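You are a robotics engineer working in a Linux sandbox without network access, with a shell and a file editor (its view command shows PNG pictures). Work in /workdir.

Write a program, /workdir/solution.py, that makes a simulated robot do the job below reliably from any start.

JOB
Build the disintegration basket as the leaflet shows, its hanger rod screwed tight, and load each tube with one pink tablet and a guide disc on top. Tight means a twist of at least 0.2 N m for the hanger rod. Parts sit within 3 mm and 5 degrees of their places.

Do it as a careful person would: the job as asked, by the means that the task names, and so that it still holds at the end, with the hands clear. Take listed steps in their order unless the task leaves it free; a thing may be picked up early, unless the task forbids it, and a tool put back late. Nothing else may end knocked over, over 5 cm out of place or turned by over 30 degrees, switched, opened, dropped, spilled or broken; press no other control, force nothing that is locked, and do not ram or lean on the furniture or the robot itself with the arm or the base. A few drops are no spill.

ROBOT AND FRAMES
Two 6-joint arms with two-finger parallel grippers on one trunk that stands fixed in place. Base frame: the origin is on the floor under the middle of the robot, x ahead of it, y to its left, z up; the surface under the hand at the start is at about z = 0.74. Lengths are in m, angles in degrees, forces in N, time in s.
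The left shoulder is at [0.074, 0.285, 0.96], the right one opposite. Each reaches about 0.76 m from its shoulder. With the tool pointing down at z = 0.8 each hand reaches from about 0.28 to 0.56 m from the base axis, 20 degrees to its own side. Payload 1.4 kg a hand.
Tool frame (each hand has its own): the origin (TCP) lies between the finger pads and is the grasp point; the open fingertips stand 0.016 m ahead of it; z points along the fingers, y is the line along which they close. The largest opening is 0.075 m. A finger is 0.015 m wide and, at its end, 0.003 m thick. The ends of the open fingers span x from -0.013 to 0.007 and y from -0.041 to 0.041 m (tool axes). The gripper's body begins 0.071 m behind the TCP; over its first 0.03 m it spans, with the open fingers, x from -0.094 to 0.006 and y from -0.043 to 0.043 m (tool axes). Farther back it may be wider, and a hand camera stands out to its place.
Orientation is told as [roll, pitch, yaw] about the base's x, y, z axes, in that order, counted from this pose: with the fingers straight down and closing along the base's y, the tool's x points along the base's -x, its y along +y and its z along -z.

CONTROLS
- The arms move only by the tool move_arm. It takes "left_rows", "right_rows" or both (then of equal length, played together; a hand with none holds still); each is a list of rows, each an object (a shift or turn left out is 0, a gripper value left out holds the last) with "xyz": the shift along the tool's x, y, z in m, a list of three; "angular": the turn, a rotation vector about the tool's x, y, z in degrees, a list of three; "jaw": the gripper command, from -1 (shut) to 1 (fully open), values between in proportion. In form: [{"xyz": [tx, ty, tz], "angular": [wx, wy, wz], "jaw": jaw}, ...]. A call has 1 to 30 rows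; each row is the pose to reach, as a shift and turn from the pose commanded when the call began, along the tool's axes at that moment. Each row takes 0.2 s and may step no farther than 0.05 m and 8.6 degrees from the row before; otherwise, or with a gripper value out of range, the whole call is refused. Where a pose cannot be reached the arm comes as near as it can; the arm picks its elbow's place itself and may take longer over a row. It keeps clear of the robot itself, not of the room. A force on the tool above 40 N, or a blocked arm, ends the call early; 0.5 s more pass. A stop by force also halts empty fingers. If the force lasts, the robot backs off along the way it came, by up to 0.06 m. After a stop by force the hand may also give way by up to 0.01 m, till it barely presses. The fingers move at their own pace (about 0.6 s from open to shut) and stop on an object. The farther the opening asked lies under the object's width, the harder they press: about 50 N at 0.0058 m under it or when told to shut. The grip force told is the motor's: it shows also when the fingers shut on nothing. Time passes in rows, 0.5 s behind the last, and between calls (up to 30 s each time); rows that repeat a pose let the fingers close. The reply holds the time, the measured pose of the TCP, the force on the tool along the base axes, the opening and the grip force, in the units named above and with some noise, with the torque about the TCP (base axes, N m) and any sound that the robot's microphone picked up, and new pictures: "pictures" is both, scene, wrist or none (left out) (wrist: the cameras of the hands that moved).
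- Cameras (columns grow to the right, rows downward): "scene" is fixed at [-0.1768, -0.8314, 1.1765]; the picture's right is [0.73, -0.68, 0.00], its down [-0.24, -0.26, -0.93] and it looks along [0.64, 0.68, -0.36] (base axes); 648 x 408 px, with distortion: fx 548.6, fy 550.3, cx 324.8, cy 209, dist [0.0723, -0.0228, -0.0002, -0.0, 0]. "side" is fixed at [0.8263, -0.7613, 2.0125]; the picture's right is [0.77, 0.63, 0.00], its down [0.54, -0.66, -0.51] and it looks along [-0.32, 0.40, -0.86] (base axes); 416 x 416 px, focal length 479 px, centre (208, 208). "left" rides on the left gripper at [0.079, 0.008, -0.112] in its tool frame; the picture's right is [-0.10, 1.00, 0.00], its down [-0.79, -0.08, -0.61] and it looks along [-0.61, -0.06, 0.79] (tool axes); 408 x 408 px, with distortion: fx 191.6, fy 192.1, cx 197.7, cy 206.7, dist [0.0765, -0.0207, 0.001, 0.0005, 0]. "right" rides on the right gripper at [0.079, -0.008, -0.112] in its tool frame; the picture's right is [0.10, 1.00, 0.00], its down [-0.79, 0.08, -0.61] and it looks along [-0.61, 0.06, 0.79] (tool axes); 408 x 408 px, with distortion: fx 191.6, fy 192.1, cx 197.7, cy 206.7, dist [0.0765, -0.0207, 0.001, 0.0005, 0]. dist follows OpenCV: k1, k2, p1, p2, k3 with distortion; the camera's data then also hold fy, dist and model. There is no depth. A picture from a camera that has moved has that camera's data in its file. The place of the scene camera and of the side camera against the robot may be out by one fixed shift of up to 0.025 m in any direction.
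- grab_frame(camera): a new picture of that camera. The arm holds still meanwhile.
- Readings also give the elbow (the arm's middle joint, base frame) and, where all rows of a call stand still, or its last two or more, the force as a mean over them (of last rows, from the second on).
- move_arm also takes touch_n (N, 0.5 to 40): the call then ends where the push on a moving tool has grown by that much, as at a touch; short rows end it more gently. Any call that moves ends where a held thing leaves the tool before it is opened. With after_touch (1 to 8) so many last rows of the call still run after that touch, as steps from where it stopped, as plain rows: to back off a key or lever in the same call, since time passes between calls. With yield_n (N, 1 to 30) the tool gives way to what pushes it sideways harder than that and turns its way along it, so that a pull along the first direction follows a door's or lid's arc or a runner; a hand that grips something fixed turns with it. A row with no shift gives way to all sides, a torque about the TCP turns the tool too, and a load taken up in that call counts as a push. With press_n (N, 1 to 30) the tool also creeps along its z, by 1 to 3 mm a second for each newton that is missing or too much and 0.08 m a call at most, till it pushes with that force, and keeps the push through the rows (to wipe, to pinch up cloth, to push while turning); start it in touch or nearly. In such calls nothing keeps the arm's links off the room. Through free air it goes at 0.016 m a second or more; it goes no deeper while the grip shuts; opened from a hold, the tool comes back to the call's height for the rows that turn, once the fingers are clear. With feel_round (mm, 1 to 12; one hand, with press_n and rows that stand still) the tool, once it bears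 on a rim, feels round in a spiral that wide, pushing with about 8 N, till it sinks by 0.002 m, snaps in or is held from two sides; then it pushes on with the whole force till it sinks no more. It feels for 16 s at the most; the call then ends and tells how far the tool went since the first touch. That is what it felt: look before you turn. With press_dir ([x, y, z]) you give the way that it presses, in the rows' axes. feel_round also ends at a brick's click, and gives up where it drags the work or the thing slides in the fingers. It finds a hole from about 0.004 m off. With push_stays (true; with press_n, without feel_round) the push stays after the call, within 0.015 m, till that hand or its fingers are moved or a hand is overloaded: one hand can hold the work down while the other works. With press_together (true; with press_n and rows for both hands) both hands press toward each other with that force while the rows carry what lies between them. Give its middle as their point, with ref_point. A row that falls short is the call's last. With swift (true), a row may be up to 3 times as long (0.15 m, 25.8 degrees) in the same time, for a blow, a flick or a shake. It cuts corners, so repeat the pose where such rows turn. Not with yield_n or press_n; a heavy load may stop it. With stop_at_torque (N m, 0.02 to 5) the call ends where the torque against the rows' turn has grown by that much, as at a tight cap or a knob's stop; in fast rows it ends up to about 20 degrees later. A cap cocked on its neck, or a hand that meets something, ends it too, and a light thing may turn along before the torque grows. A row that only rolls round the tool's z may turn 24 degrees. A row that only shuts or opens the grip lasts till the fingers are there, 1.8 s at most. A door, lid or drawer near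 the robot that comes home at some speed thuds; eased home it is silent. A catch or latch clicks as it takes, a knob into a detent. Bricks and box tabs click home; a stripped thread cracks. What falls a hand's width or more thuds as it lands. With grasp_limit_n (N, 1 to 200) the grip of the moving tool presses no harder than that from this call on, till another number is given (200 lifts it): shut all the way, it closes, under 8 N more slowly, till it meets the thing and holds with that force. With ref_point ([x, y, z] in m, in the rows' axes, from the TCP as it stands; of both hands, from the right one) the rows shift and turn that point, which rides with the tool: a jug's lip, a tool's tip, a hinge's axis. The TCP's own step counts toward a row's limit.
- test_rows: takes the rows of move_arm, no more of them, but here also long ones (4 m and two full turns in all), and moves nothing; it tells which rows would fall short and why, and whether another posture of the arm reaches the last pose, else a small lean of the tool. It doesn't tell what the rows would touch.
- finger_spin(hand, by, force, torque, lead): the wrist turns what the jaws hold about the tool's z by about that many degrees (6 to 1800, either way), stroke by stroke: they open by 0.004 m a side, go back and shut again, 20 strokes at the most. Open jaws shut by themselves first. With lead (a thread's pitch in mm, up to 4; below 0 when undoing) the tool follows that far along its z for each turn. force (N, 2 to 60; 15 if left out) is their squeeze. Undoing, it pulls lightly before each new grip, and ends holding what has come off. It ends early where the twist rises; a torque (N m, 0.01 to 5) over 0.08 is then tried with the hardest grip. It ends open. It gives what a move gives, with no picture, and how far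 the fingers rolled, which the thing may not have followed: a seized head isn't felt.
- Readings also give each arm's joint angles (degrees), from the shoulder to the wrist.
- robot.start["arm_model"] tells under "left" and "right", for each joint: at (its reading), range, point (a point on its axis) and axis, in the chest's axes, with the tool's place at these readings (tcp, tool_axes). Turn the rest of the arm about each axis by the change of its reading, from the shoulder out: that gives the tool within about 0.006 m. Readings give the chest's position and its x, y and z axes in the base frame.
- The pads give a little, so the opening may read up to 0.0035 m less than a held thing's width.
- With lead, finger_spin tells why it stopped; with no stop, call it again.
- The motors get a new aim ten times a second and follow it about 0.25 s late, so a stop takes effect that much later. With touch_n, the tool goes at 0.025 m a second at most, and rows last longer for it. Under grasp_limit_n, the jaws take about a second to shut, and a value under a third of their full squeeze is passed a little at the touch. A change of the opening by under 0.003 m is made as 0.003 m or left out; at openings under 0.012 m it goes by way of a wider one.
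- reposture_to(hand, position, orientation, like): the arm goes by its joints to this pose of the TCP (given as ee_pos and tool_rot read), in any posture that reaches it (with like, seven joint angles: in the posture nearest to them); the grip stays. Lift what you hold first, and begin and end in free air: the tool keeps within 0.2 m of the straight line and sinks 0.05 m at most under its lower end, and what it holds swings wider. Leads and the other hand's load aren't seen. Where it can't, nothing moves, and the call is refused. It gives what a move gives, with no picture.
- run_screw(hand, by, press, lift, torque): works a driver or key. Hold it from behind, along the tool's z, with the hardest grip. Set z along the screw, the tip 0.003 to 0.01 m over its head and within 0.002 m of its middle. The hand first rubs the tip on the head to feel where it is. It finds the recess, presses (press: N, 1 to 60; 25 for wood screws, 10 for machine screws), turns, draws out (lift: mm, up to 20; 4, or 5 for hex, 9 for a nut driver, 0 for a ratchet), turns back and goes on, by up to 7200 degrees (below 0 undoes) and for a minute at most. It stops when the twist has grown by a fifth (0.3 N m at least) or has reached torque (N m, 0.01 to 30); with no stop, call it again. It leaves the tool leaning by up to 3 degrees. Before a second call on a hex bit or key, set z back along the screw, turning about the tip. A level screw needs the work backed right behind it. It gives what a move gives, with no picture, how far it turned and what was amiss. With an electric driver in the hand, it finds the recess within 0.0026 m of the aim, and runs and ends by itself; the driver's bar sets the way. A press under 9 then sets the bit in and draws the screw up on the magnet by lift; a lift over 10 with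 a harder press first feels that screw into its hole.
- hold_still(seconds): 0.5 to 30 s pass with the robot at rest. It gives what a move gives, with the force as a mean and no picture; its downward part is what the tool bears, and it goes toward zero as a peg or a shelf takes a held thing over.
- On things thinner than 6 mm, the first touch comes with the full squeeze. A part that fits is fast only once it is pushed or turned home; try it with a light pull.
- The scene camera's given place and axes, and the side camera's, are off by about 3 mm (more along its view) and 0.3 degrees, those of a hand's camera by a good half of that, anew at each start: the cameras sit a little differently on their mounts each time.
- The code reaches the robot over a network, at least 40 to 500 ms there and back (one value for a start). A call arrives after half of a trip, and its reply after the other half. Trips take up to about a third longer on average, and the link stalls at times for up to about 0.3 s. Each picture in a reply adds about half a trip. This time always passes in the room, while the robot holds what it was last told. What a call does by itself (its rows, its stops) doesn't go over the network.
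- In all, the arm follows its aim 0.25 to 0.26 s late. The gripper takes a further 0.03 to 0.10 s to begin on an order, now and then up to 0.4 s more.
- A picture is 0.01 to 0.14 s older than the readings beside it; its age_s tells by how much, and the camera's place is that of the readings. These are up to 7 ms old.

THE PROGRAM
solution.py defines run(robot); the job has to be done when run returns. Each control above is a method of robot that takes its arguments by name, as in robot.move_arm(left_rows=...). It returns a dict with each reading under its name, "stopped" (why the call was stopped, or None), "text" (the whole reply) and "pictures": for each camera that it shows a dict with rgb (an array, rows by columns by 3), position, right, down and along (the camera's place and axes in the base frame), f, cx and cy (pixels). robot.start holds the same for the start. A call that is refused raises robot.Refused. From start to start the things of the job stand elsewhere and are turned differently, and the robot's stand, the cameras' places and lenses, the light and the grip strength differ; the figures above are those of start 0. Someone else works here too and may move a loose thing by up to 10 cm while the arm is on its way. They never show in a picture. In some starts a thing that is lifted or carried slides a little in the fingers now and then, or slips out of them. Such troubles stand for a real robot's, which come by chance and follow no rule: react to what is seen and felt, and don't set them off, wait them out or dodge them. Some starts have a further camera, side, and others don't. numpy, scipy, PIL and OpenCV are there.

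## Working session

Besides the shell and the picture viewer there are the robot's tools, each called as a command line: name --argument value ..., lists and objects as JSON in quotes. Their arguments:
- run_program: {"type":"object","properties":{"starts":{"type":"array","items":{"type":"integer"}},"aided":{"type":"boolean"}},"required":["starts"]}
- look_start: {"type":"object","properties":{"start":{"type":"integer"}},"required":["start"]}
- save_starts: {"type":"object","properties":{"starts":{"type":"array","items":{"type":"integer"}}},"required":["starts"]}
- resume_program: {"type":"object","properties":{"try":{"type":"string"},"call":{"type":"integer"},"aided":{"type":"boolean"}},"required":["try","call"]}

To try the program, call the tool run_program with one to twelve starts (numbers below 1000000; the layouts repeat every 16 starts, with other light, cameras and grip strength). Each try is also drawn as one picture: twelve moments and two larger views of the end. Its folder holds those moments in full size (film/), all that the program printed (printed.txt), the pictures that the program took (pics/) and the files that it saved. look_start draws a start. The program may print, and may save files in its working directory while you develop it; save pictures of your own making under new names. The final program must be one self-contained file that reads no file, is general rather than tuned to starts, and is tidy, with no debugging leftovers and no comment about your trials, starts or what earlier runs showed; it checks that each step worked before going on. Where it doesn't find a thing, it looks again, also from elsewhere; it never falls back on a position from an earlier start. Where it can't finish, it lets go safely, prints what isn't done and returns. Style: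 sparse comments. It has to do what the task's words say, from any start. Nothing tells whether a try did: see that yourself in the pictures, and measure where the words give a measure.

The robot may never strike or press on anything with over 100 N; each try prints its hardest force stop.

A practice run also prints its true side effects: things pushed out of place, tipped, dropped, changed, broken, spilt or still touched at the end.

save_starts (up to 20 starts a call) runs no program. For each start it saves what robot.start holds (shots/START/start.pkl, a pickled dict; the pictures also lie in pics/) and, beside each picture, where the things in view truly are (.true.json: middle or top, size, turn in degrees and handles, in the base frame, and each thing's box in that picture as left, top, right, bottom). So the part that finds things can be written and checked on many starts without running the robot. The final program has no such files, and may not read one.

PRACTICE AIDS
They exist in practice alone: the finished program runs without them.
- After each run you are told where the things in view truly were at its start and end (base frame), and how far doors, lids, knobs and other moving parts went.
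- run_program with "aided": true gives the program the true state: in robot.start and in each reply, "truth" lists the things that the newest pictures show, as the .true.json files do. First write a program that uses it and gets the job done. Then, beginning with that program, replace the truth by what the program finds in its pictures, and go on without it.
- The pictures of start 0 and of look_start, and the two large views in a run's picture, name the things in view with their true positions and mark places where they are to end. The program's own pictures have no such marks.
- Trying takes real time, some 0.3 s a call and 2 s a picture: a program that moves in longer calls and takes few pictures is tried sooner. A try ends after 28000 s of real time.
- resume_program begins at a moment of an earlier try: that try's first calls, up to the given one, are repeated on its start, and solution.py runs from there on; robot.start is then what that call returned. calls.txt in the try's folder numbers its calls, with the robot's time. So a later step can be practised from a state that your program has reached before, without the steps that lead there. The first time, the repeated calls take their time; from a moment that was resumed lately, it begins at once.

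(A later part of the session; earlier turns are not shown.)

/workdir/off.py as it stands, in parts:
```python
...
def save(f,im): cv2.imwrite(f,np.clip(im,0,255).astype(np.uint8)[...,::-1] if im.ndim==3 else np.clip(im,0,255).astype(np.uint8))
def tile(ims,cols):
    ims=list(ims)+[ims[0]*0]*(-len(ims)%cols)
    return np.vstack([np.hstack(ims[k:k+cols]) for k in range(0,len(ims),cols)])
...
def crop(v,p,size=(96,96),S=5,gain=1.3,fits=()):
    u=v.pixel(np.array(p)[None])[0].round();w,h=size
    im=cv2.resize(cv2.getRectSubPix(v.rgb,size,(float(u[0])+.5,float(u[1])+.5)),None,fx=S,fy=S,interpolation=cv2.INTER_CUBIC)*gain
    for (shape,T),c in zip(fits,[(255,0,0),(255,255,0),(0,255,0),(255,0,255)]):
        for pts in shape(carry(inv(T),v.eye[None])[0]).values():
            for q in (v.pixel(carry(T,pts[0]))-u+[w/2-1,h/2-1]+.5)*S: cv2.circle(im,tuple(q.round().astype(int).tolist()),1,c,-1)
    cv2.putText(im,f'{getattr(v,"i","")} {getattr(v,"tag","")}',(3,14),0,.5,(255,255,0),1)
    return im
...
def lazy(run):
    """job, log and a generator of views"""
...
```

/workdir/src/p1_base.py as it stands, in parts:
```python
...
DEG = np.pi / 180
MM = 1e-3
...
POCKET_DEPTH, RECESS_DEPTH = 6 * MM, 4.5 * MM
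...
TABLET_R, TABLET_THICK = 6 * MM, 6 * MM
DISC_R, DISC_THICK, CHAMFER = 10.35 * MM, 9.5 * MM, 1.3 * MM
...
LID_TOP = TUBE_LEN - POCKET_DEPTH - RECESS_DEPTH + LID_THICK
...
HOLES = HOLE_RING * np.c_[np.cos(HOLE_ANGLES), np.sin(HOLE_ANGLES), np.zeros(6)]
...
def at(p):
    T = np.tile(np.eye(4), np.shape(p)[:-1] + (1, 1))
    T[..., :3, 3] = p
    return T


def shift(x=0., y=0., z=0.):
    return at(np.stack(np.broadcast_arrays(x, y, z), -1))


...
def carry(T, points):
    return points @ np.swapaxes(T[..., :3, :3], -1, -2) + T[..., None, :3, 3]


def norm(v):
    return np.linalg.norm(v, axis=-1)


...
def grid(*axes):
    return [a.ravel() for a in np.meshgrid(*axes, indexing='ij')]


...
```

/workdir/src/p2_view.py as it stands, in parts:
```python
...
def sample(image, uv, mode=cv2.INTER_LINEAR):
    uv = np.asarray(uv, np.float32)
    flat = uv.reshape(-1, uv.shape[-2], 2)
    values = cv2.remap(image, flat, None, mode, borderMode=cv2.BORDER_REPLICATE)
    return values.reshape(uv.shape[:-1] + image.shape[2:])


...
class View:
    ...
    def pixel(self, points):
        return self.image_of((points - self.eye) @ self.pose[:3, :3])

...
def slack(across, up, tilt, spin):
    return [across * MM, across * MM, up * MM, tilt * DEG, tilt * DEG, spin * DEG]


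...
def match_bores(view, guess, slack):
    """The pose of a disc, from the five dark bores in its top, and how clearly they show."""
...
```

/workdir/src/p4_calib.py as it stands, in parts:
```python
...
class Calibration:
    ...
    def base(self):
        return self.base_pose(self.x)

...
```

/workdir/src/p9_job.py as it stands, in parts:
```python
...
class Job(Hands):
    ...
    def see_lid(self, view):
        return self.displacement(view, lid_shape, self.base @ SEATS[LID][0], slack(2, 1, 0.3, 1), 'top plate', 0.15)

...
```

```bash
cd /workdir; cat > t120.py <<'E'
from off import *
print=lambda *a,**k:None
import builtins
for run in sys.argv[1:]:
    job,gen,d=lazy(run);out=[]
    for v in gen(tags=('down',)):
        holes=job.base@shift(z=LID_TOP)@at(HOLES);hole=holes[norm(holes[:,:2,3]-v.eye[:2]).argmin()]
        if norm(hole[:2,3]-v.eye[:2])>.01: continue
        try: mouth=job.see_lid(v)@hole
        except Setback: continue
        top=mouth@shift(z=TABLET_THICK-POCKET_DEPTH-LID_TOP)
        u,w=grid(*[np.arange(-10,11)*MM]*2);bottom=np.c_[u,w,0*u][np.hypot(u,w)<=10*MM]
        pink=np.quantile(sample(v.pink/(v.grey+.05),v.pixel(carry(top,bottom))),.88)
        if pink>.25: continue
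        flat=match_bores(v,top@shift(z=DISC_THICK/2),np.diag(slack(1,2,3,.01)))[1]
        p,c=match_bores(v,top@shift(z=9*MM),np.diag(slack(.5,2,25,.01)))
        tr=[(t['centre'][2],t['tilt']) for t in v.rep.get('truth',[]) if 'disc' in t['name'] and norm(t['centre'][:2]-hole[:2,3])<.018]
        s='?' if not tr else 'S' if tr[0][0]>.8 else 'F' if tr[0][0]<.773 else 'T'
        out.append(f'{s}:{flat:.2f}/{c:.2f}@{np.arccos(p[2,2])/DEG:.0f}h{(v.eye[2]-hole[2,3])*1e3:.0f}')
    builtins.print(run[-3:],' '.join(out),flush=True)
E
(python t120.py 049_start120 049_start123 049_start124 049_start125 049_start128 049_start131 050_start126 050_start129 050_start130 > o1.txt 2>&1 &  python t120.py 050_start132 050_start134 050_start135 052_start127 052_start135 053_start137 053_start138 053_start139 053_start142 053_start149 > o2.txt 2>&1; wait); cat o1.txt o2.txt
```

```text
  top plate 0.66 58 [ 0.43 -0.4  -0.55] [-0.03 -0.1  -0.23]
  top plate 0.58 61 [ 0.57  0.23 -1.99] [-0.05  0.07  0.8 ]
  top plate 0.44 35 [1.3  0.62 1.66] [-0.08 -0.07 -2.03]
  top plate 0.65 55 [ 0.91 -0.02 -0.85] [ 0.09 -0.04 -0.13]
  top plate 0.64 67 [ 0.46 -0.55 -1.77] [-0.1  -0.18  0.32]
  top plate 0.43 86 [-0.5  -0.2   2.06] [-0.03  0.04 -0.35]
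  top plate 0.56 60 [ 0.62  0.24 -1.8 ] [-0.09  0.16  0.69]
  top plate 0.67 60 [ 0.64  0.   -1.  ] [ 0.03 -0.03 -0.55]
  top plate 0.63 132 [ 0.5   0.34 -0.38] [-0.18 -0.49 -0.1 ]
  top plate 0.45 40 [ 0.9   0.21 -0.99] [ 0.04 -0.17  1.07]
  top plate 0.6 52 [ 0.56  0.21 -2.07] [-0.01  0.16 -0.35]
  top plate 0.36 31 [0.77 0.63 1.75] [-0.1  -0.04 -0.44]
  top plate 0.54 93 [-0.25 -0.48 -1.97] [ 0.01 -0.23  0.47]
  top plate 0.59 53 [ 0.54 -0.48 -1.2 ] [-0.02 -0.05  1.11]
120 F:0.70/0.69@6h92 F:0.56/0.55@11h97 F:0.49/0.49@9h148 S:0.01/0.01@88h96 F:0.54/0.54@9h104 S:0.01/0.01@34h92 F:0.53/0.53@10h142 ?:0.60/0.60@5h125
  top plate 0.56 46 [ 1.05 -0.21 -0.36] [-0.01 -0.02  0.65]
  top plate 0.56 48 [ 1.14  0.09 -0.11] [-0.   -0.07 -1.03]
  top plate 0.42 36 [ 0.22 -0.01  0.86] [-0.01  0.03  0.48]
  top plate 0.4 42 [ 0.52  0.04 -1.86] [-0.18 -0.02 -0.66]
  top plate 0.67 64 [ 0.37 -0.05 -0.86] [-0.07 -0.   -1.2 ]
  top plate 0.67 62 [ 1.15 -0.01 -1.65] [-0.08  0.03  0.42]
  top plate 0.51 54 [ 0.95 -0.27 -1.55] [ 0.    0.08 -0.37]
  top plate 0.66 63 [ 0.55 -0.13 -1.02] [ 0.05 -0.15 -0.53]
  top plate 0.61 67 [ 0.43 -0.25 -1.65] [-0.13 -0.11 -0.27]
  top plate 0.55 47 [1.33 0.51 0.61] [-0.02  0.02 -1.  ]
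  top plate 0.57 47 [ 1.36 -0.2  -0.34] [0.   0.04 1.14]
  top plate 0.38 33 [ 0.61  0.31 -0.8 ] [-0.07  0.06  0.62]
123 F:0.79/0.79@12h93 F:0.62/0.61@7h98 F:0.75/0.75@7h98 F:0.66/0.66@9h93 F:0.71/0.71@9h122 ?:0.63/0.63@8h99
  top plate 0.61 46 [ 0.69 -0.29  0.25] [-0.04 -0.08  1.81]
  top plate 0.6 53 [ 1.13  0.25 -0.18] [ 0.06 -0.19 -0.77]
  top plate 0.43 39 [0.24 0.25 1.42] [ 0.02  0.04 -0.16]
  top plate 0.25 27 [ 0.56  0.73 -1.95] [-0.25  0.04  0.22]
  top plate 0.75 71 [ 1.63  0.24 -0.75] [-0.18  0.19 -1.16]
  top plate 0.46 51 [ 0.61  0.51 -1.69] [ 0.05 -0.17  0.83]
  top plate 0.44 35 [ 0.74  0.43 -0.07] [-0.07 -0.06 -0.8 ]
  top plate 0.67 67 [ 1.1   0.04 -0.29] [-0.21  0.07 -1.07]
  top plate 0.31 33 [ 0.57  0.36 -1.07] [-0.04 -0.14  0.66]
  top plate 0.58 42 [0.65 0.04 0.45] [-0.02 -0.03  1.79]
  top plate 0.62 59 [ 0.82  0.22 -1.41] [-0.06 -0.2   0.46]
  top plate 0.66 75 [ 0.11 -0.19 -2.34] [-0.21 -0.31 -0.14]
124 F:0.56/0.56@10h88 F:0.56/0.56@10h93 F:0.55/0.54@10h93 F:0.59/0.59@10h104 F:0.53/0.53@7h101 ?:0.60/0.60@7h108
  top plate 0.47 37 [ 0.04  0.83 -0.65] [ 0.12 -0.   -0.1 ]
  top plate 0.52 42 [ 0.15 -0.13 -1.13] [ 0.08  0.14 -0.68]
  top plate 0.68 63 [ 0.07  0.59 -0.79] [-0.14 -0.11 -0.64]
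  top plate 0.74 58 [ 0.66 -0.12 -0.88] [-0.07  0.14 -0.13]
  top plate 0.57 123 [-0.17 -0.32  0.25] [-0.05 -0.14  1.33]
  top plate 0.64 124 [-0.05  0.22 -0.48] [ 0.17 -0.33 -0.85]
  top plate 0.44 36 [ 0.47  1.38 -0.25] [0.05 0.02 1.  ]
  top plate 0.52 55 [-1.24  0.45  0.15] [-0.15  0.19  0.17]
  top plate 0.66 143 [ 0.35 -0.06 -1.26] [-0.03 -0.11 -1.49]
  top plate 0.58 125 [-0.45 -1.04 -0.09] [-0.14 -0.01  1.78]
  top plate 0.59 113 [ 0.45  0.38 -0.52] [-0.05 -0.42 -0.55]
  top plate 0.66 127 [ 0.77  0.1  -0.72] [ 0.08 -0.34 -1.1 ]
  top plate 0.52 113 [ 0.28 -0.02 -1.53] [0.03 0.13 1.27]
125 F:0.65/0.64@11h97 F:0.70/0.70@6h99 F:0.45/0.45@9h169 F:0.40/0.40@14h167 S:0.01/0.01@88h159 F:0.42/0.42@7h158 ?:0.46/0.46@8h153
  top plate 0.76 66 [ 0.14 -0.32 -1.12] [-0.05  0.05  0.5 ]
  top plate 0.63 67 [ 0.61  0.33 -1.87] [-0.28  0.14 -0.18]
  top plate 0.71 60 [ 0.69 -0.34 -1.03] [-0.1   0.16 -0.72]
  top plate 0.65 55 [-0.01 -0.14 -1.14] [ 0.05  0.2  -0.52]
  top plate 0.69 66 [ 0.41  0.09 -1.61] [-0.08  0.08  0.23]
  top plate 0.66 101 [ 0.21 -0.05 -1.49] [-0.2   0.04 -0.08]
  top plate 0.64 68 [ 0.63  0.3  -1.69] [-0.23  0.17  0.53]
  top plate 0.6 76 [ 0.27 -0.41 -1.53] [-0.02 -0.   -1.34]
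  top plate 0.57 69 [-0.07  0.29 -1.99] [-0.   -0.01  0.26]
  top plate 0.61 54 [ 0.57 -0.17 -0.4 ] [ 0.01 -0.06  0.2 ]
  top plate 0.68 49 [ 0.64  0.25 -0.78] [-0.05  0.09  1.03]
  top plate 0.66 58 [ 0.95  0.12 -0.88] [ 0.16 -0.16  0.01]
128 F:0.84/0.83@9h93 F:0.68/0.68@12h119 F:0.58/0.58@16h128 F:0.71/0.70@14h120 F:0.77/0.76@9h93 ?:0.66/0.66@13h101
  top plate 0.47 27 [0.12 0.09 1.47] [ 0.09 -0.08  0.34]
  top plate 0.59 44 [-0.12 -0.35 -1.41] [-0.05  0.03  0.07]
  top plate 0.42 35 [0.7  0.71 0.81] [-0.04 -0.02 -0.99]
  top plate 0.28 34 [-0.63  0.58 -2.61] [-0.24  0.13 -0.95]
  top plate 0.64 48 [-0.42 -1.45 -1.61] [-0.02 -0.04 -2.08]
  top plate 0.55 53 [ 0.91 -0.2  -0.62] [-0.11  0.05 -1.08]
  top plate 0.65 66 [ 1.04  0.15 -1.31] [-0.06  0.   -0.75]
  top plate 0.33 28 [0.66 0.16 1.76] [-0.03 -0.06  0.18]
  top plate 0.36 37 [ 0.12 -0.84 -0.49] [ 0.03 -0.03 -1.33]
  top plate 0.53 64 [ 0.02 -0.45 -2.09] [-0.16  0.03 -0.38]
  top plate 0.47 44 [-0.37 -0.36  0.61] [-0.12  0.04 -0.73]
  top plate 0.5 41 [ 0.32 -0.14 -1.28] [-0.07 -0.01  1.25]
  top plate 0.63 37 [ 0.55 -0.08  0.61] [ 0.03 -0.06  1.49]
131 F:0.38/0.38@9h91 F:0.35/0.35@14h93 ?:0.34/0.33@9h100 F:0.44/0.43@13h93 ?:0.34/0.33@12h92 ?:0.01/0.01@89h100 ?:0.50/0.50@12h94
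  top plate 0.48 32 [ 0.2  -1.2   0.31] [ 0.01 -0.06  1.7 ]
  top plate 0.53 49 [0.53 0.41 1.6 ] [ 0.01 -0.15  0.35]
  top plate 0.62 66 [ 0.57 -0.29 -2.21] [-0.13 -0.13 -1.03]
  top plate 0.28 33 [-0.07 -0.13 -1.6 ] [ 0.13  0.12 -0.3 ]
  top plate 0.43 32 [ 0.01 -0.23 -1.34] [-0.04 -0.06 -0.54]
  top plate 0.58 59 [ 0.71 -0.52  0.68] [-0.13  0.01 -1.06]
  top plate 0.62 66 [ 0.72 -0.27 -2.19] [-0.18 -0.15 -0.89]
  top plate 0.29 35 [ 0.61 -0.04 -1.7 ] [ 0.09  0.04 -0.22]
  top plate 0.66 68 [ 1.24 -0.35 -1.08] [-0.05 -0.05 -0.77]
  top plate 0.62 135 [ 1.25  0.39 -1.87] [-0.11 -0.13  0.5 ]
  top plate 0.69 63 [ 0.77 -0.18  0.11] [ 0.08 -0.1  -0.11]
  top plate 0.38 33 [1.01 0.52 0.8 ] [-0.07 -0.04 -1.38]
126 ?:0.66/0.76@29h94 F:0.58/0.58@22h94 F:0.66/0.66@12h94 F:0.50/0.50@6h154 F:0.74/0.74@11h118 F:0.69/0.69@8h93
  top plate 0.71 71 [ 0.27 -0.46 -0.16] [ 0.05 -0.08 -1.  ]
  top plate 0.46 33 [ 0.74 -0.66 -0.12] [-0.08 -0.07 -0.2 ]
  top plate 0.72 64 [ 0.07 -0.71 -1.09] [ 0.08 -0.05 -0.26]
  top plate 0.57 62 [-0.09 -0.4  -0.68] [-0.13  0.28  0.48]
  top plate 0.52 52 [-0.18 -1.14 -0.47] [-0.14  0.09 -0.9 ]
  top plate 0.73 56 [-0.01 -0.46 -0.01] [-0.06  0.03 -0.49]
  top plate 0.68 70 [ 0.08 -0.56 -0.15] [-0.1   0.03 -0.56]
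  top plate 0.61 66 [ 0.27 -0.4  -0.85] [-0.15  0.29  0.32]
  top plate 0.69 72 [ 0.95 -0.66 -1.96] [-0.04 -0.21 -0.12]
  top plate 0.5 37 [ 0.22 -0.16  1.06] [-0.07 -0.05  0.3 ]
  top plate 0.57 41 [ 0.49 -0.37  0.84] [-0.06 -0.06  0.24]
  top plate 0.61 54 [ 0.5  -0.92  0.03] [ 0.06 -0.02 -0.13]
  top plate 0.62 55 [ 0.24 -0.08 -1.27] [-0.05 -0.09  1.11]
  top plate 0.64 91 [ 0.24 -0.22 -0.13] [ 0.1  -0.19  1.09]
129 F:0.60/0.60@8h91 ?:0.74/0.74@7h93 F:0.59/0.59@10h104 S:0.01/0.01@89h98 F:0.67/0.67@12h98 F:0.68/0.67@10h123 S:0.01/0.01@88h92 F:0.59/0.59@8h137
  top plate 0.83 48 [ 0.27 -0.45 -0.44] [-0.    0.03  0.22]
  top plate 0.69 41 [-0.04 -0.08 -2.72] [-0.14  0.02 -1.11]
  top plate 0.53 55 [ 0.28 -0.14 -0.91] [-0.16  0.19 -0.06]
  top plate 0.6 50 [ 0.15 -0.45 -0.79] [ 0.11 -0.08 -0.25]
  top plate 0.61 52 [-0.31 -1.01 -0.95] [ 0.12 -0.01 -0.88]
  top plate 0.72 68 [ 0.5   0.28 -1.55] [-0.13  0.14 -0.2 ]
  top plate 0.55 54 [ 0.11 -0.46 -1.13] [-0.09  0.02  0.8 ]
  top plate 0.72 55 [-0.51 -0.51 -1.25] [0.07 0.01 0.23]
  top plate 0.52 52 [ 0.72  0.03 -0.5 ] [-0.1  -0.17 -0.06]
  top plate 0.65 141 [ 1.    0.04 -0.94] [-0.08  0.18 -0.94]
  top plate 0.58 33 [ 0.24 -0.2   0.2 ] [ 0.01 -0.03 -0.44]
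  top plate 0.6 49 [ 0.18 -0.57 -0.59] [-0.03 -0.14  0.07]
130 F:0.58/0.58@8h95 F:0.63/0.63@8h92 F:0.59/0.59@9h96 F:0.42/0.42@6h166 ?:0.72/0.72@8h90 F:0.65/0.65@10h107
  top plate 0.67 48 [ 0.95  0.61 -1.18] [ 0.07  0.03 -1.12]
  top plate 0.66 43 [ 0.75 -0.67 -0.75] [-0.05  0.01  0.69]
  top plate 0.62 132 [ 0.61  0.54 -0.27] [-0.05 -0.21 -0.35]
  top plate 0.55 109 [ 0.69 -0.13  0.05] [-0.07 -0.22 -0.6 ]
  top plate 0.64 49 [ 0.9  -0.42 -0.37] [-0.03 -0.02  0.31]
  top plate 0.63 46 [ 0.96  0.31 -1.32] [ 0.13 -0.02 -1.05]
  top plate 0.64 58 [ 0.5  -0.58  0.13] [-0.03 -0.13  0.19]
  top plate 0.65 62 [ 0.56 -0.12 -0.34] [0.1  0.02 0.12]
  top plate 0.61 132 [ 0.63  1.08 -0.59] [ 0.06 -0.18  0.19]
  top plate 0.63 137 [ 0.51 -0.36 -0.62] [ 0.04 -0.14  0.53]
  top plate 0.61 55 [ 0.59  1.04 -1.06] [ 0.07 -0.03 -0.88]
  top plate 0.82 50 [ 0.67 -0.4  -0.84] [-0.03  0.01  0.38]
  top plate 0.44 96 [-0.72 -0.67  1.02] [-0.11 -0.11 -0.92]
132 S:0.01/0.01@90h100 F:0.58/0.58@7h100 F:0.42/0.43@6h155 F:0.47/0.46@10h149 F:0.44/0.44@10h113 F:0.64/0.64@6h99 ?:0.26/0.26@6h167
  top plate 0.62 55 [1.36 0.49 0.39] [ 0.01 -0.14 -0.6 ]
  top plate 0.54 56 [ 0.07  0.62 -1.37] [ 0.05 -0.03  0.34]
  top plate 0.57 95 [ 0.77  0.08 -0.79] [-0.1  -0.29 -0.95]
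  top plate 0.66 50 [-0.27  0.7  -1.53] [ 0.06  0.02 -0.72]
  top plate 0.59 60 [ 0.13 -0.07  0.07] [ 0.17 -0.09 -0.51]
  top plate 0.63 117 [-0.34  0.22 -1.16] [ 0.12  0.   -1.06]
  top plate 0.63 67 [ 0.25  0.3  -0.69] [-0.21  0.29 -0.02]
  top plate 0.56 40 [-0.18 -0.38 -0.95] [-0.02 -0.01 -0.06]
  top plate 0.59 98 [ 0.75  0.1  -1.11] [-0.08 -0.36 -0.77]
  top plate 0.58 125 [-0.16  0.05 -1.06] [ 0.03 -0.09  0.96]
  top plate 0.7 62 [ 0.29  0.26 -0.51] [-0.2   0.14 -0.93]
  top plate 0.56 122 [ 1.28  0.13 -0.85] [-0.05 -0.08 -0.46]
  top plate 0.48 48 [ 0.06 -0.02 -0.  ] [ 0.18 -0.05 -0.08]
  top plate 0.44 55 [ 0.18 -0.27 -1.44] [-0.01 -0.08 -0.35]
  top plate 0.51 63 [ 0.04 -0.28 -1.04] [-0.04 -0.07  0.31]
  top plate 0.46 56 [-0.07 -0.42 -0.85] [ 0.   -0.09  0.07]
  top plate 0.52 64 [-0.05 -0.17 -1.39] [-0.01 -0.03  0.33]
  top plate 0.48 60 [-0.05 -0.44 -1.48] [-0.03 -0.08  0.12]
  top plate 0.62 48 [ 0.24 -0.47 -0.23] [ 0.04 -0.01 -0.31]
  top plate 0.57 60 [ 0.53  0.14 -1.32] [-0.03  0.01  0.91]
  top plate 0.55 119 [ 0.    0.43 -1.14] [0.07 0.05 1.32]
  top plate 0.53 115 [ 0.14  0.18 -0.61] [0.06 0.01 1.46]
  top plate 0.52 86 [ 0.15 -0.43 -1.93] [ 0.01  0.04 -0.57]
  top plate 0.5 62 [ 0.06 -0.57 -1.64] [ 0.05  0.06 -0.42]
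  top plate 0.5 63 [ 0.13 -0.46 -1.01] [ 0.07  0.08 -0.47]
  top plate 0.55 36 [-0.08  0.42  0.19] [-0.03 -0.01  0.28]
  top plate 0.68 47 [ 0.44  0.55 -2.36] [ 0.1   0.09 -0.98]
134 S:0.02/0.02@35h94 F:0.65/0.64@11h90 F:0.27/0.26@9h157 ?:0.02/0.02@26h165 ?:0.66/0.66@7h86 F:0.24/0.24@10h168 S:0.01/0.01@28h114 S:0.01/0.59@87h132 S:0.02/0.02@89h126 S:0.01/0.01@90h127 S:0.02/0.01@89h131 S:0.02/0.01@89h132 F:0.61/0.60@11h102 F:0.62/0.62@5h94 S:0.01/0.33@88h161 S:0.01/0.01@88h133 T:0.15/0.44@39h126 S:0.01/0.02@88h88 F:0.67/0.67@6h91
  top plate 0.69 58 [ 1.43  0.16 -0.74] [-0.   -0.15 -1.17]
  top plate 0.56 35 [ 1.25 -0.55  0.38] [-0.02 -0.05  1.3 ]
  top plate 0.69 71 [ 0.05 -0.01 -1.74] [-0.12 -0.05 -1.88]
  top plate 0.64 117 [ 0.17  0.01 -1.39] [-0.16 -0.27 -1.19]
  top plate 0.64 115 [ 0.61  0.19 -1.41] [-0.13 -0.21 -1.18]
  top plate 0.57 110 [ 0.08 -0.06 -1.21] [-0.03 -0.02 -0.02]
  top plate 0.59 40 [ 0.93 -0.55 -0.41] [0.05 0.08 1.5 ]
  top plate 0.6 41 [ 1.19 -0.24 -0.31] [0.07 0.08 1.57]
  top plate 0.61 127 [ 0.5   0.35 -1.55] [ 0.01 -0.06 -0.11]
  top plate 0.59 123 [ 0.46  0.17 -1.16] [ 0.09 -0.06 -0.31]
  top plate 0.66 68 [ 0.2  -0.35 -1.88] [-0.06  0.07 -0.16]
  top plate 0.64 66 [ 0.42 -0.45 -2.02] [-0.07  0.07 -0.11]
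  top plate 0.6 60 [ 0.58 -0.14 -2.78] [-0.09 -0.05 -0.18]
  top plate 0.58 57 [ 0.82 -0.13 -2.53] [-0.09 -0.07 -0.19]
  top plate 0.62 60 [ 0.28  0.13 -1.58] [ 0.02 -0.25 -1.25]
  top plate 0.59 128 [ 0.32 -0.47 -0.79] [-0.06  0.    0.17]
  top plate 0.43 83 [-0.12  1.11  1.3 ] [ 0.03 -0.07  0.99]
  top plate 0.49 97 [-0.26  0.67 -2.21] [0.11 0.05 0.42]
  top plate 0.55 51 [ 1.33  0.09 -0.26] [-0.05 -0.05 -1.05]
  top plate 0.47 41 [ 1.6  -0.06  0.71] [0.02 0.04 1.24]
135 S:0.01/0.01@33h168 S:0.01/0.01@87h166 S:0.01/0.66@85h110 S:0.01/0.43@87h109 F:0.59/0.59@3h108 F:0.62/0.62@5h107 ?:0.87/0.87@9h88 F:0.56/0.55@10h163 S:0.01/0.01@88h144 S:0.01/0.01@30h143 F:0.61/0.61@9h114 F:0.61/0.61@10h100
  top plate 0.43 75 [-0.59  0.15 -1.48] [-0.11 -0.13 -0.07]
  top plate 0.51 40 [ 0.01 -0.34  0.31] [-0.11  0.02 -0.33]
  top plate 0.54 113 [ 0.14 -0.37 -0.83] [-0.05  0.07  0.34]
  top plate 0.55 52 [-0.35 -0.11 -0.73] [-0.   -0.1   0.11]
  top plate 0.5 73 [-0.08  0.09 -0.88] [-0.13  0.06 -1.1 ]
  top plate 0.33 61 [0.77 0.05 0.7 ] [ 0.05 -0.11 -0.91]
  top plate 0.32 54 [-0.23 -0.06  1.14] [0.03 0.02 0.32]
  top plate 0.59 64 [ 0.25 -0.37 -1.42] [0.03 0.17 0.45]
  top plate 0.59 62 [ 0.13 -0.32 -1.3 ] [0.02 0.16 0.31]
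  top plate 0.65 67 [ 0.31 -0.17 -1.19] [-0.02  0.08  0.13]
  top plate 0.6 63 [ 0.07 -0.46 -1.74] [-0.04  0.17 -0.04]
  top plate 0.65 70 [ 0.44 -0.44 -1.3 ] [-0.03  0.19  0.11]
  top plate 0.68 73 [ 0.45 -0.25 -1.23] [-0.01  0.02  0.35]
  top plate 0.52 108 [ 0.24 -0.14 -0.66] [-0.1  -0.03 -0.31]
  top plate 0.67 145 [ 0.56  0.07 -0.22] [-0.16 -0.17 -0.27]
  top plate 0.53 38 [0.06 0.13 0.56] [-0.02 -0.07 -0.67]
  top plate 0.52 55 [ 0.41  0.15 -1.04] [-0.16  0.11 -0.64]
  top plate 0.34 66 [ 0.5  -0.35  0.56] [ 0.02 -0.14  0.91]
127 S:0.01/0.01@28h151 S:0.01/0.01@26h103 S:0.01/0.01@87h101 S:0.01/0.01@17h102 S:0.01/0.01@89h97 S:0.01/0.01@87h102 F:0.32/0.32@7h100 F:0.16/0.16@5h167 F:0.22/0.22@9h181 ?:0.34/0.34@12h99 F:0.31/0.30@7h110 F:0.25/0.24@14h158
  top plate 0.31 25 [ 0.05 -0.21 -0.6 ] [ 0.02  0.   -0.25]
  top plate 0.29 18 [ 0.27 -0.02 -0.83] [-0.04  0.01 -0.37]
  top plate 0.66 113 [ 1.18 -0.57 -0.7 ] [-0.24 -0.17 -0.37]
  top plate 0.32 29 [-0.08 -0.1   1.61] [ 0.    0.04 -0.27]
  top plate 0.5 103 [ 0.26 -0.58 -0.37] [-0.09 -0.09  0.09]
  top plate 0.55 45 [ 1.54 -0.65 -0.99] [-0.    0.    1.99]
  top plate 0.63 109 [ 1.54 -0.37 -1.6 ] [-0.1  -0.19  0.12]
  top plate 0.29 27 [ 0.01 -0.26  0.67] [ 0.02  0.02 -0.21]
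  top plate 0.68 146 [ 1.09 -0.12 -0.96] [-0.21 -0.17 -0.53]
  top plate 0.43 33 [2.19 0.13 1.19] [-0.07 -0.05 -1.48]
  top plate 0.49 100 [ 0.02 -0.85  0.95] [-0.09 -0.04 -0.38]
  top plate 0.3 18 [ 0.87 -0.28 -0.16] [-0.01 -0.01 -0.06]
135 F:0.49/0.49@9h155 ?:0.80/0.80@11h92 F:0.36/0.36@8h168 F:0.66/0.65@6h106 F:0.57/0.56@13h180 F:0.69/0.68@14h99
  top plate 0.54 45 [ 0.7  -0.51  0.56] [-0.   -0.06  1.48]
  top plate 0.65 51 [ 1.02  0.95 -0.17] [ 0.   -0.02 -0.54]
  top plate 0.55 42 [ 0.31 -0.1  -1.2 ] [-0.07 -0.01  0.09]
  top plate 0.75 61 [ 1.13  0.13 -0.86] [ 0.02 -0.06 -1.2 ]
  top plate 0.36 33 [-0.16 -0.06 -0.27] [-0.03 -0.17  0.47]
  top plate 0.54 85 [ 0.61  0.1  -1.26] [-0.15 -0.09 -0.01]
  top plate 0.64 68 [ 1.31 -0.06 -1.14] [-0.19  0.06 -0.7 ]
  top plate 0.26 30 [ 0.15  0.15 -1.14] [-0.16  0.02 -0.76]
  top plate 0.64 68 [ 0.96 -0.47 -1.96] [-0.09 -0.13  0.35]
  top plate 0.69 150 [ 0.9  -0.46 -0.8 ] [-0.21 -0.18 -0.99]
  top plate 0.19 11 [ 0.12 -0.28  1.8 ] [-0.05 -0.06  0.4 ]
  top plate 0.54 45 [ 0.36 -0.31  0.43] [-0.01 -0.01  1.65]
137 F:0.51/0.50@14h101 F:0.66/0.65@11h98 F:0.43/0.43@10h116 F:0.46/0.46@12h158 F:0.67/0.67@10h91 ?:0.55/0.55@7h105
  top plate 0.56 47 [0.33 0.08 0.37] [ 0.14 -0.08 -0.53]
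  top plate 0.61 56 [-0.63 -0.21 -2.08] [-0.01  0.07 -0.47]
  top plate 0.52 56 [ 0.   -0.69 -1.06] [-0.12  0.26 -0.23]
  top plate 0.47 35 [-0.03 -0.32  0.21] [ 0.01 -0.04 -0.21]
  top plate 0.35 35 [ 0.04 -0.38  1.4 ] [ 0.12  0.03 -0.51]
  top plate 0.65 47 [ 1.14  0.07 -0.64] [ 0.02 -0.02 -0.73]
  top plate 0.54 48 [-0.52 -0.39 -1.24] [-0.08  0.08  0.04]
  top plate 0.52 55 [ 0.11 -0.34 -0.94] [-0.18  0.22  0.18]
  top plate 0.44 46 [ 0.11  0.25 -0.55] [-0.   -0.21  0.82]
  top plate 0.48 36 [ 0.22 -0.37 -0.09] [-0.01 -0.02 -0.16]
  top plate 0.41 37 [ 0.03  0.18 -0.98] [-0.1  -0.05  1.18]
  top plate 0.57 53 [ 0.21  0.06 -1.52] [-0.06 -0.12  0.59]
138 F:0.35/0.34@11h100 F:0.46/0.46@10h92 F:0.61/0.61@9h103 F:0.34/0.33@7h100 F:0.37/0.37@11h123 ?:0.34/0.33@13h97
  top plate 0.52 42 [0.61 0.05 0.23] [ 0.   -0.08  1.74]
  top plate 0.52 99 [ 0.38 -0.18 -1.04] [-0.17 -0.19 -0.65]
  top plate 0.67 53 [0.73 0.68 0.21] [-0.01  0.01 -0.45]
  top plate 0.25 21 [ 0.12 -0.01  0.03] [-0.   -0.01 -0.01]
  top plate 0.65 61 [ 0.04  0.66 -0.4 ] [-0.06 -0.02 -1.46]
  top plate 0.62 56 [ 0.87 -0.32 -1.5 ] [-0.03 -0.11  0.2 ]
  top plate 0.55 102 [ 0.29 -0.05 -0.99] [-0.11 -0.19 -1.03]
  top plate 0.65 62 [ 0.72  0.36 -0.67] [-0.08 -0.04 -0.52]
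  top plate 0.65 137 [ 0.29  0.51 -0.76] [-0.27 -0.08 -1.22]
  top plate 0.64 51 [ 0.85  0.74 -1.33] [ 0.1   0.05 -0.55]
  top plate 0.52 43 [ 0.9  -0.31  0.62] [ 0.03 -0.02  1.93]
  top plate 0.37 22 [0.36 0.61 1.64] [0.11 0.03 0.92]
139 F:0.45/0.44@7h152 F:0.54/0.54@9h94 F:0.47/0.47@8h148 F:0.53/0.53@10h95 F:0.57/0.57@10h125 ?:0.66/0.65@13h97
  top plate 0.48 30 [ 0.48 -1.01  0.17] [-0.06 -0.01  2.16]
  top plate 0.71 70 [1.16 0.92 0.12] [ 0.09 -0.1  -0.53]
  top plate 0.68 72 [ 1.13  0.26 -1.84] [-0.08 -0.05 -1.33]
  top plate 0.62 68 [ 0.61  0.16 -2.13] [-0.06 -0.33 -0.79]
  top plate 0.65 49 [ 0.7  -0.27 -1.62] [-0.03 -0.16  0.1 ]
  top plate 0.74 73 [ 1.37  0.37 -1.07] [-0.17  0.11 -1.04]
  top plate 0.39 41 [ 0.38 -0.3  -1.2 ] [-0.14 -0.04 -0.6 ]
  top plate 0.33 34 [ 0.33  0.42 -0.75] [ 0.09 -0.11  0.52]
  top plate 0.68 69 [ 1.26  0.1  -1.62] [ 0.14 -0.07 -0.16]
  top plate 0.5 107 [ 1.37  0.96 -1.18] [ 0.02 -0.13 -0.83]
  top plate 0.6 59 [ 1.12  0.51 -0.01] [ 0.12 -0.08 -0.51]
  top plate 0.26 17 [ 0.67  0.36 -1.58] [-0.05  0.08  0.82]
142 ?:0.89/0.89@9h92 F:0.43/0.42@15h102 F:0.76/0.76@12h93 F:0.31/0.30@13h154 F:0.77/0.76@5h112 F:0.45/0.44@17h99
  top plate 0.78 79 [ 0.24 -0.3  -1.71] [-0.16  0.18 -0.71]
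  top plate 0.78 57 [ 0.31 -0.75 -0.29] [-0.06  0.01 -0.15]
  top plate 0.7 57 [ 0.07 -0.31 -2.2 ] [-0.05 -0.19 -1.53]
  top plate 0.63 127 [-0.11 -0.44 -0.01] [-0.21 -0.27 -0.77]
  top plate 0.52 113 [-0.25 -0.41 -0.8 ] [-0.15 -0.25 -1.02]
  top plate 0.61 56 [ 0.04 -0.48 -1.58] [-0.11  0.07 -0.01]
  top plate 0.4 47 [0.11 0.28 0.56] [-0.07 -0.02 -0.04]
  top plate 0.71 153 [ 0.15 -0.96 -1.32] [-0.28 -0.03 -0.86]
  top plate 0.59 127 [-0.45 -0.58 -1.37] [-0.27 -0.15  0.22]
  top plate 0.64 58 [-0.12 -0.64 -1.51] [-0.12 -0.    0.81]
  top plate 0.59 122 [-0.04 -0.54 -0.41] [-0.23 -0.24 -0.51]
  top plate 0.59 106 [-0.43  0.06 -1.5 ] [-0.42 -0.09  0.45]
149 F:0.86/0.85@14h94 F:0.54/0.54@12h168 F:0.65/0.65@13h170 F:0.84/0.84@8h106 ?:0.55/0.55@12h161 T:0.22/0.61@39h143
```

```bash
cd /workdir; cat > t121.py <<'E'
from off import *
job,gen,d=lazy('050_start126');V=list(gen(tags=('down',)));ims=[]
for v in V[6:9]:
    holes=job.base@shift(z=LID_TOP)@at(HOLES);hole=holes[norm(holes[:,:2,3]-v.eye[:2]).argmin()]
    ims.append(crop(v,hole[:3,3],(60,60),6))
h0=holes[norm(holes[:,:2,3]-V[6].eye[:2]).argmin()][:3,3];print(V[6].i,h0)
last=None
for i,(n,kw,rep) in enumerate(d['log']):
    t=[(t['centre'],t['tilt']) for t in rep.get('truth',[]) if 'disc' in t['name'] and norm(t['centre'][:2]-h0[:2])<.018]
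    if t and t!=last and i>V[6].i-4: print(i,t);last=t
save('o.png',tile(ims,3))
E
python t121.py | tail -8
```

```text
682 [0.41 0.02 0.84]
```

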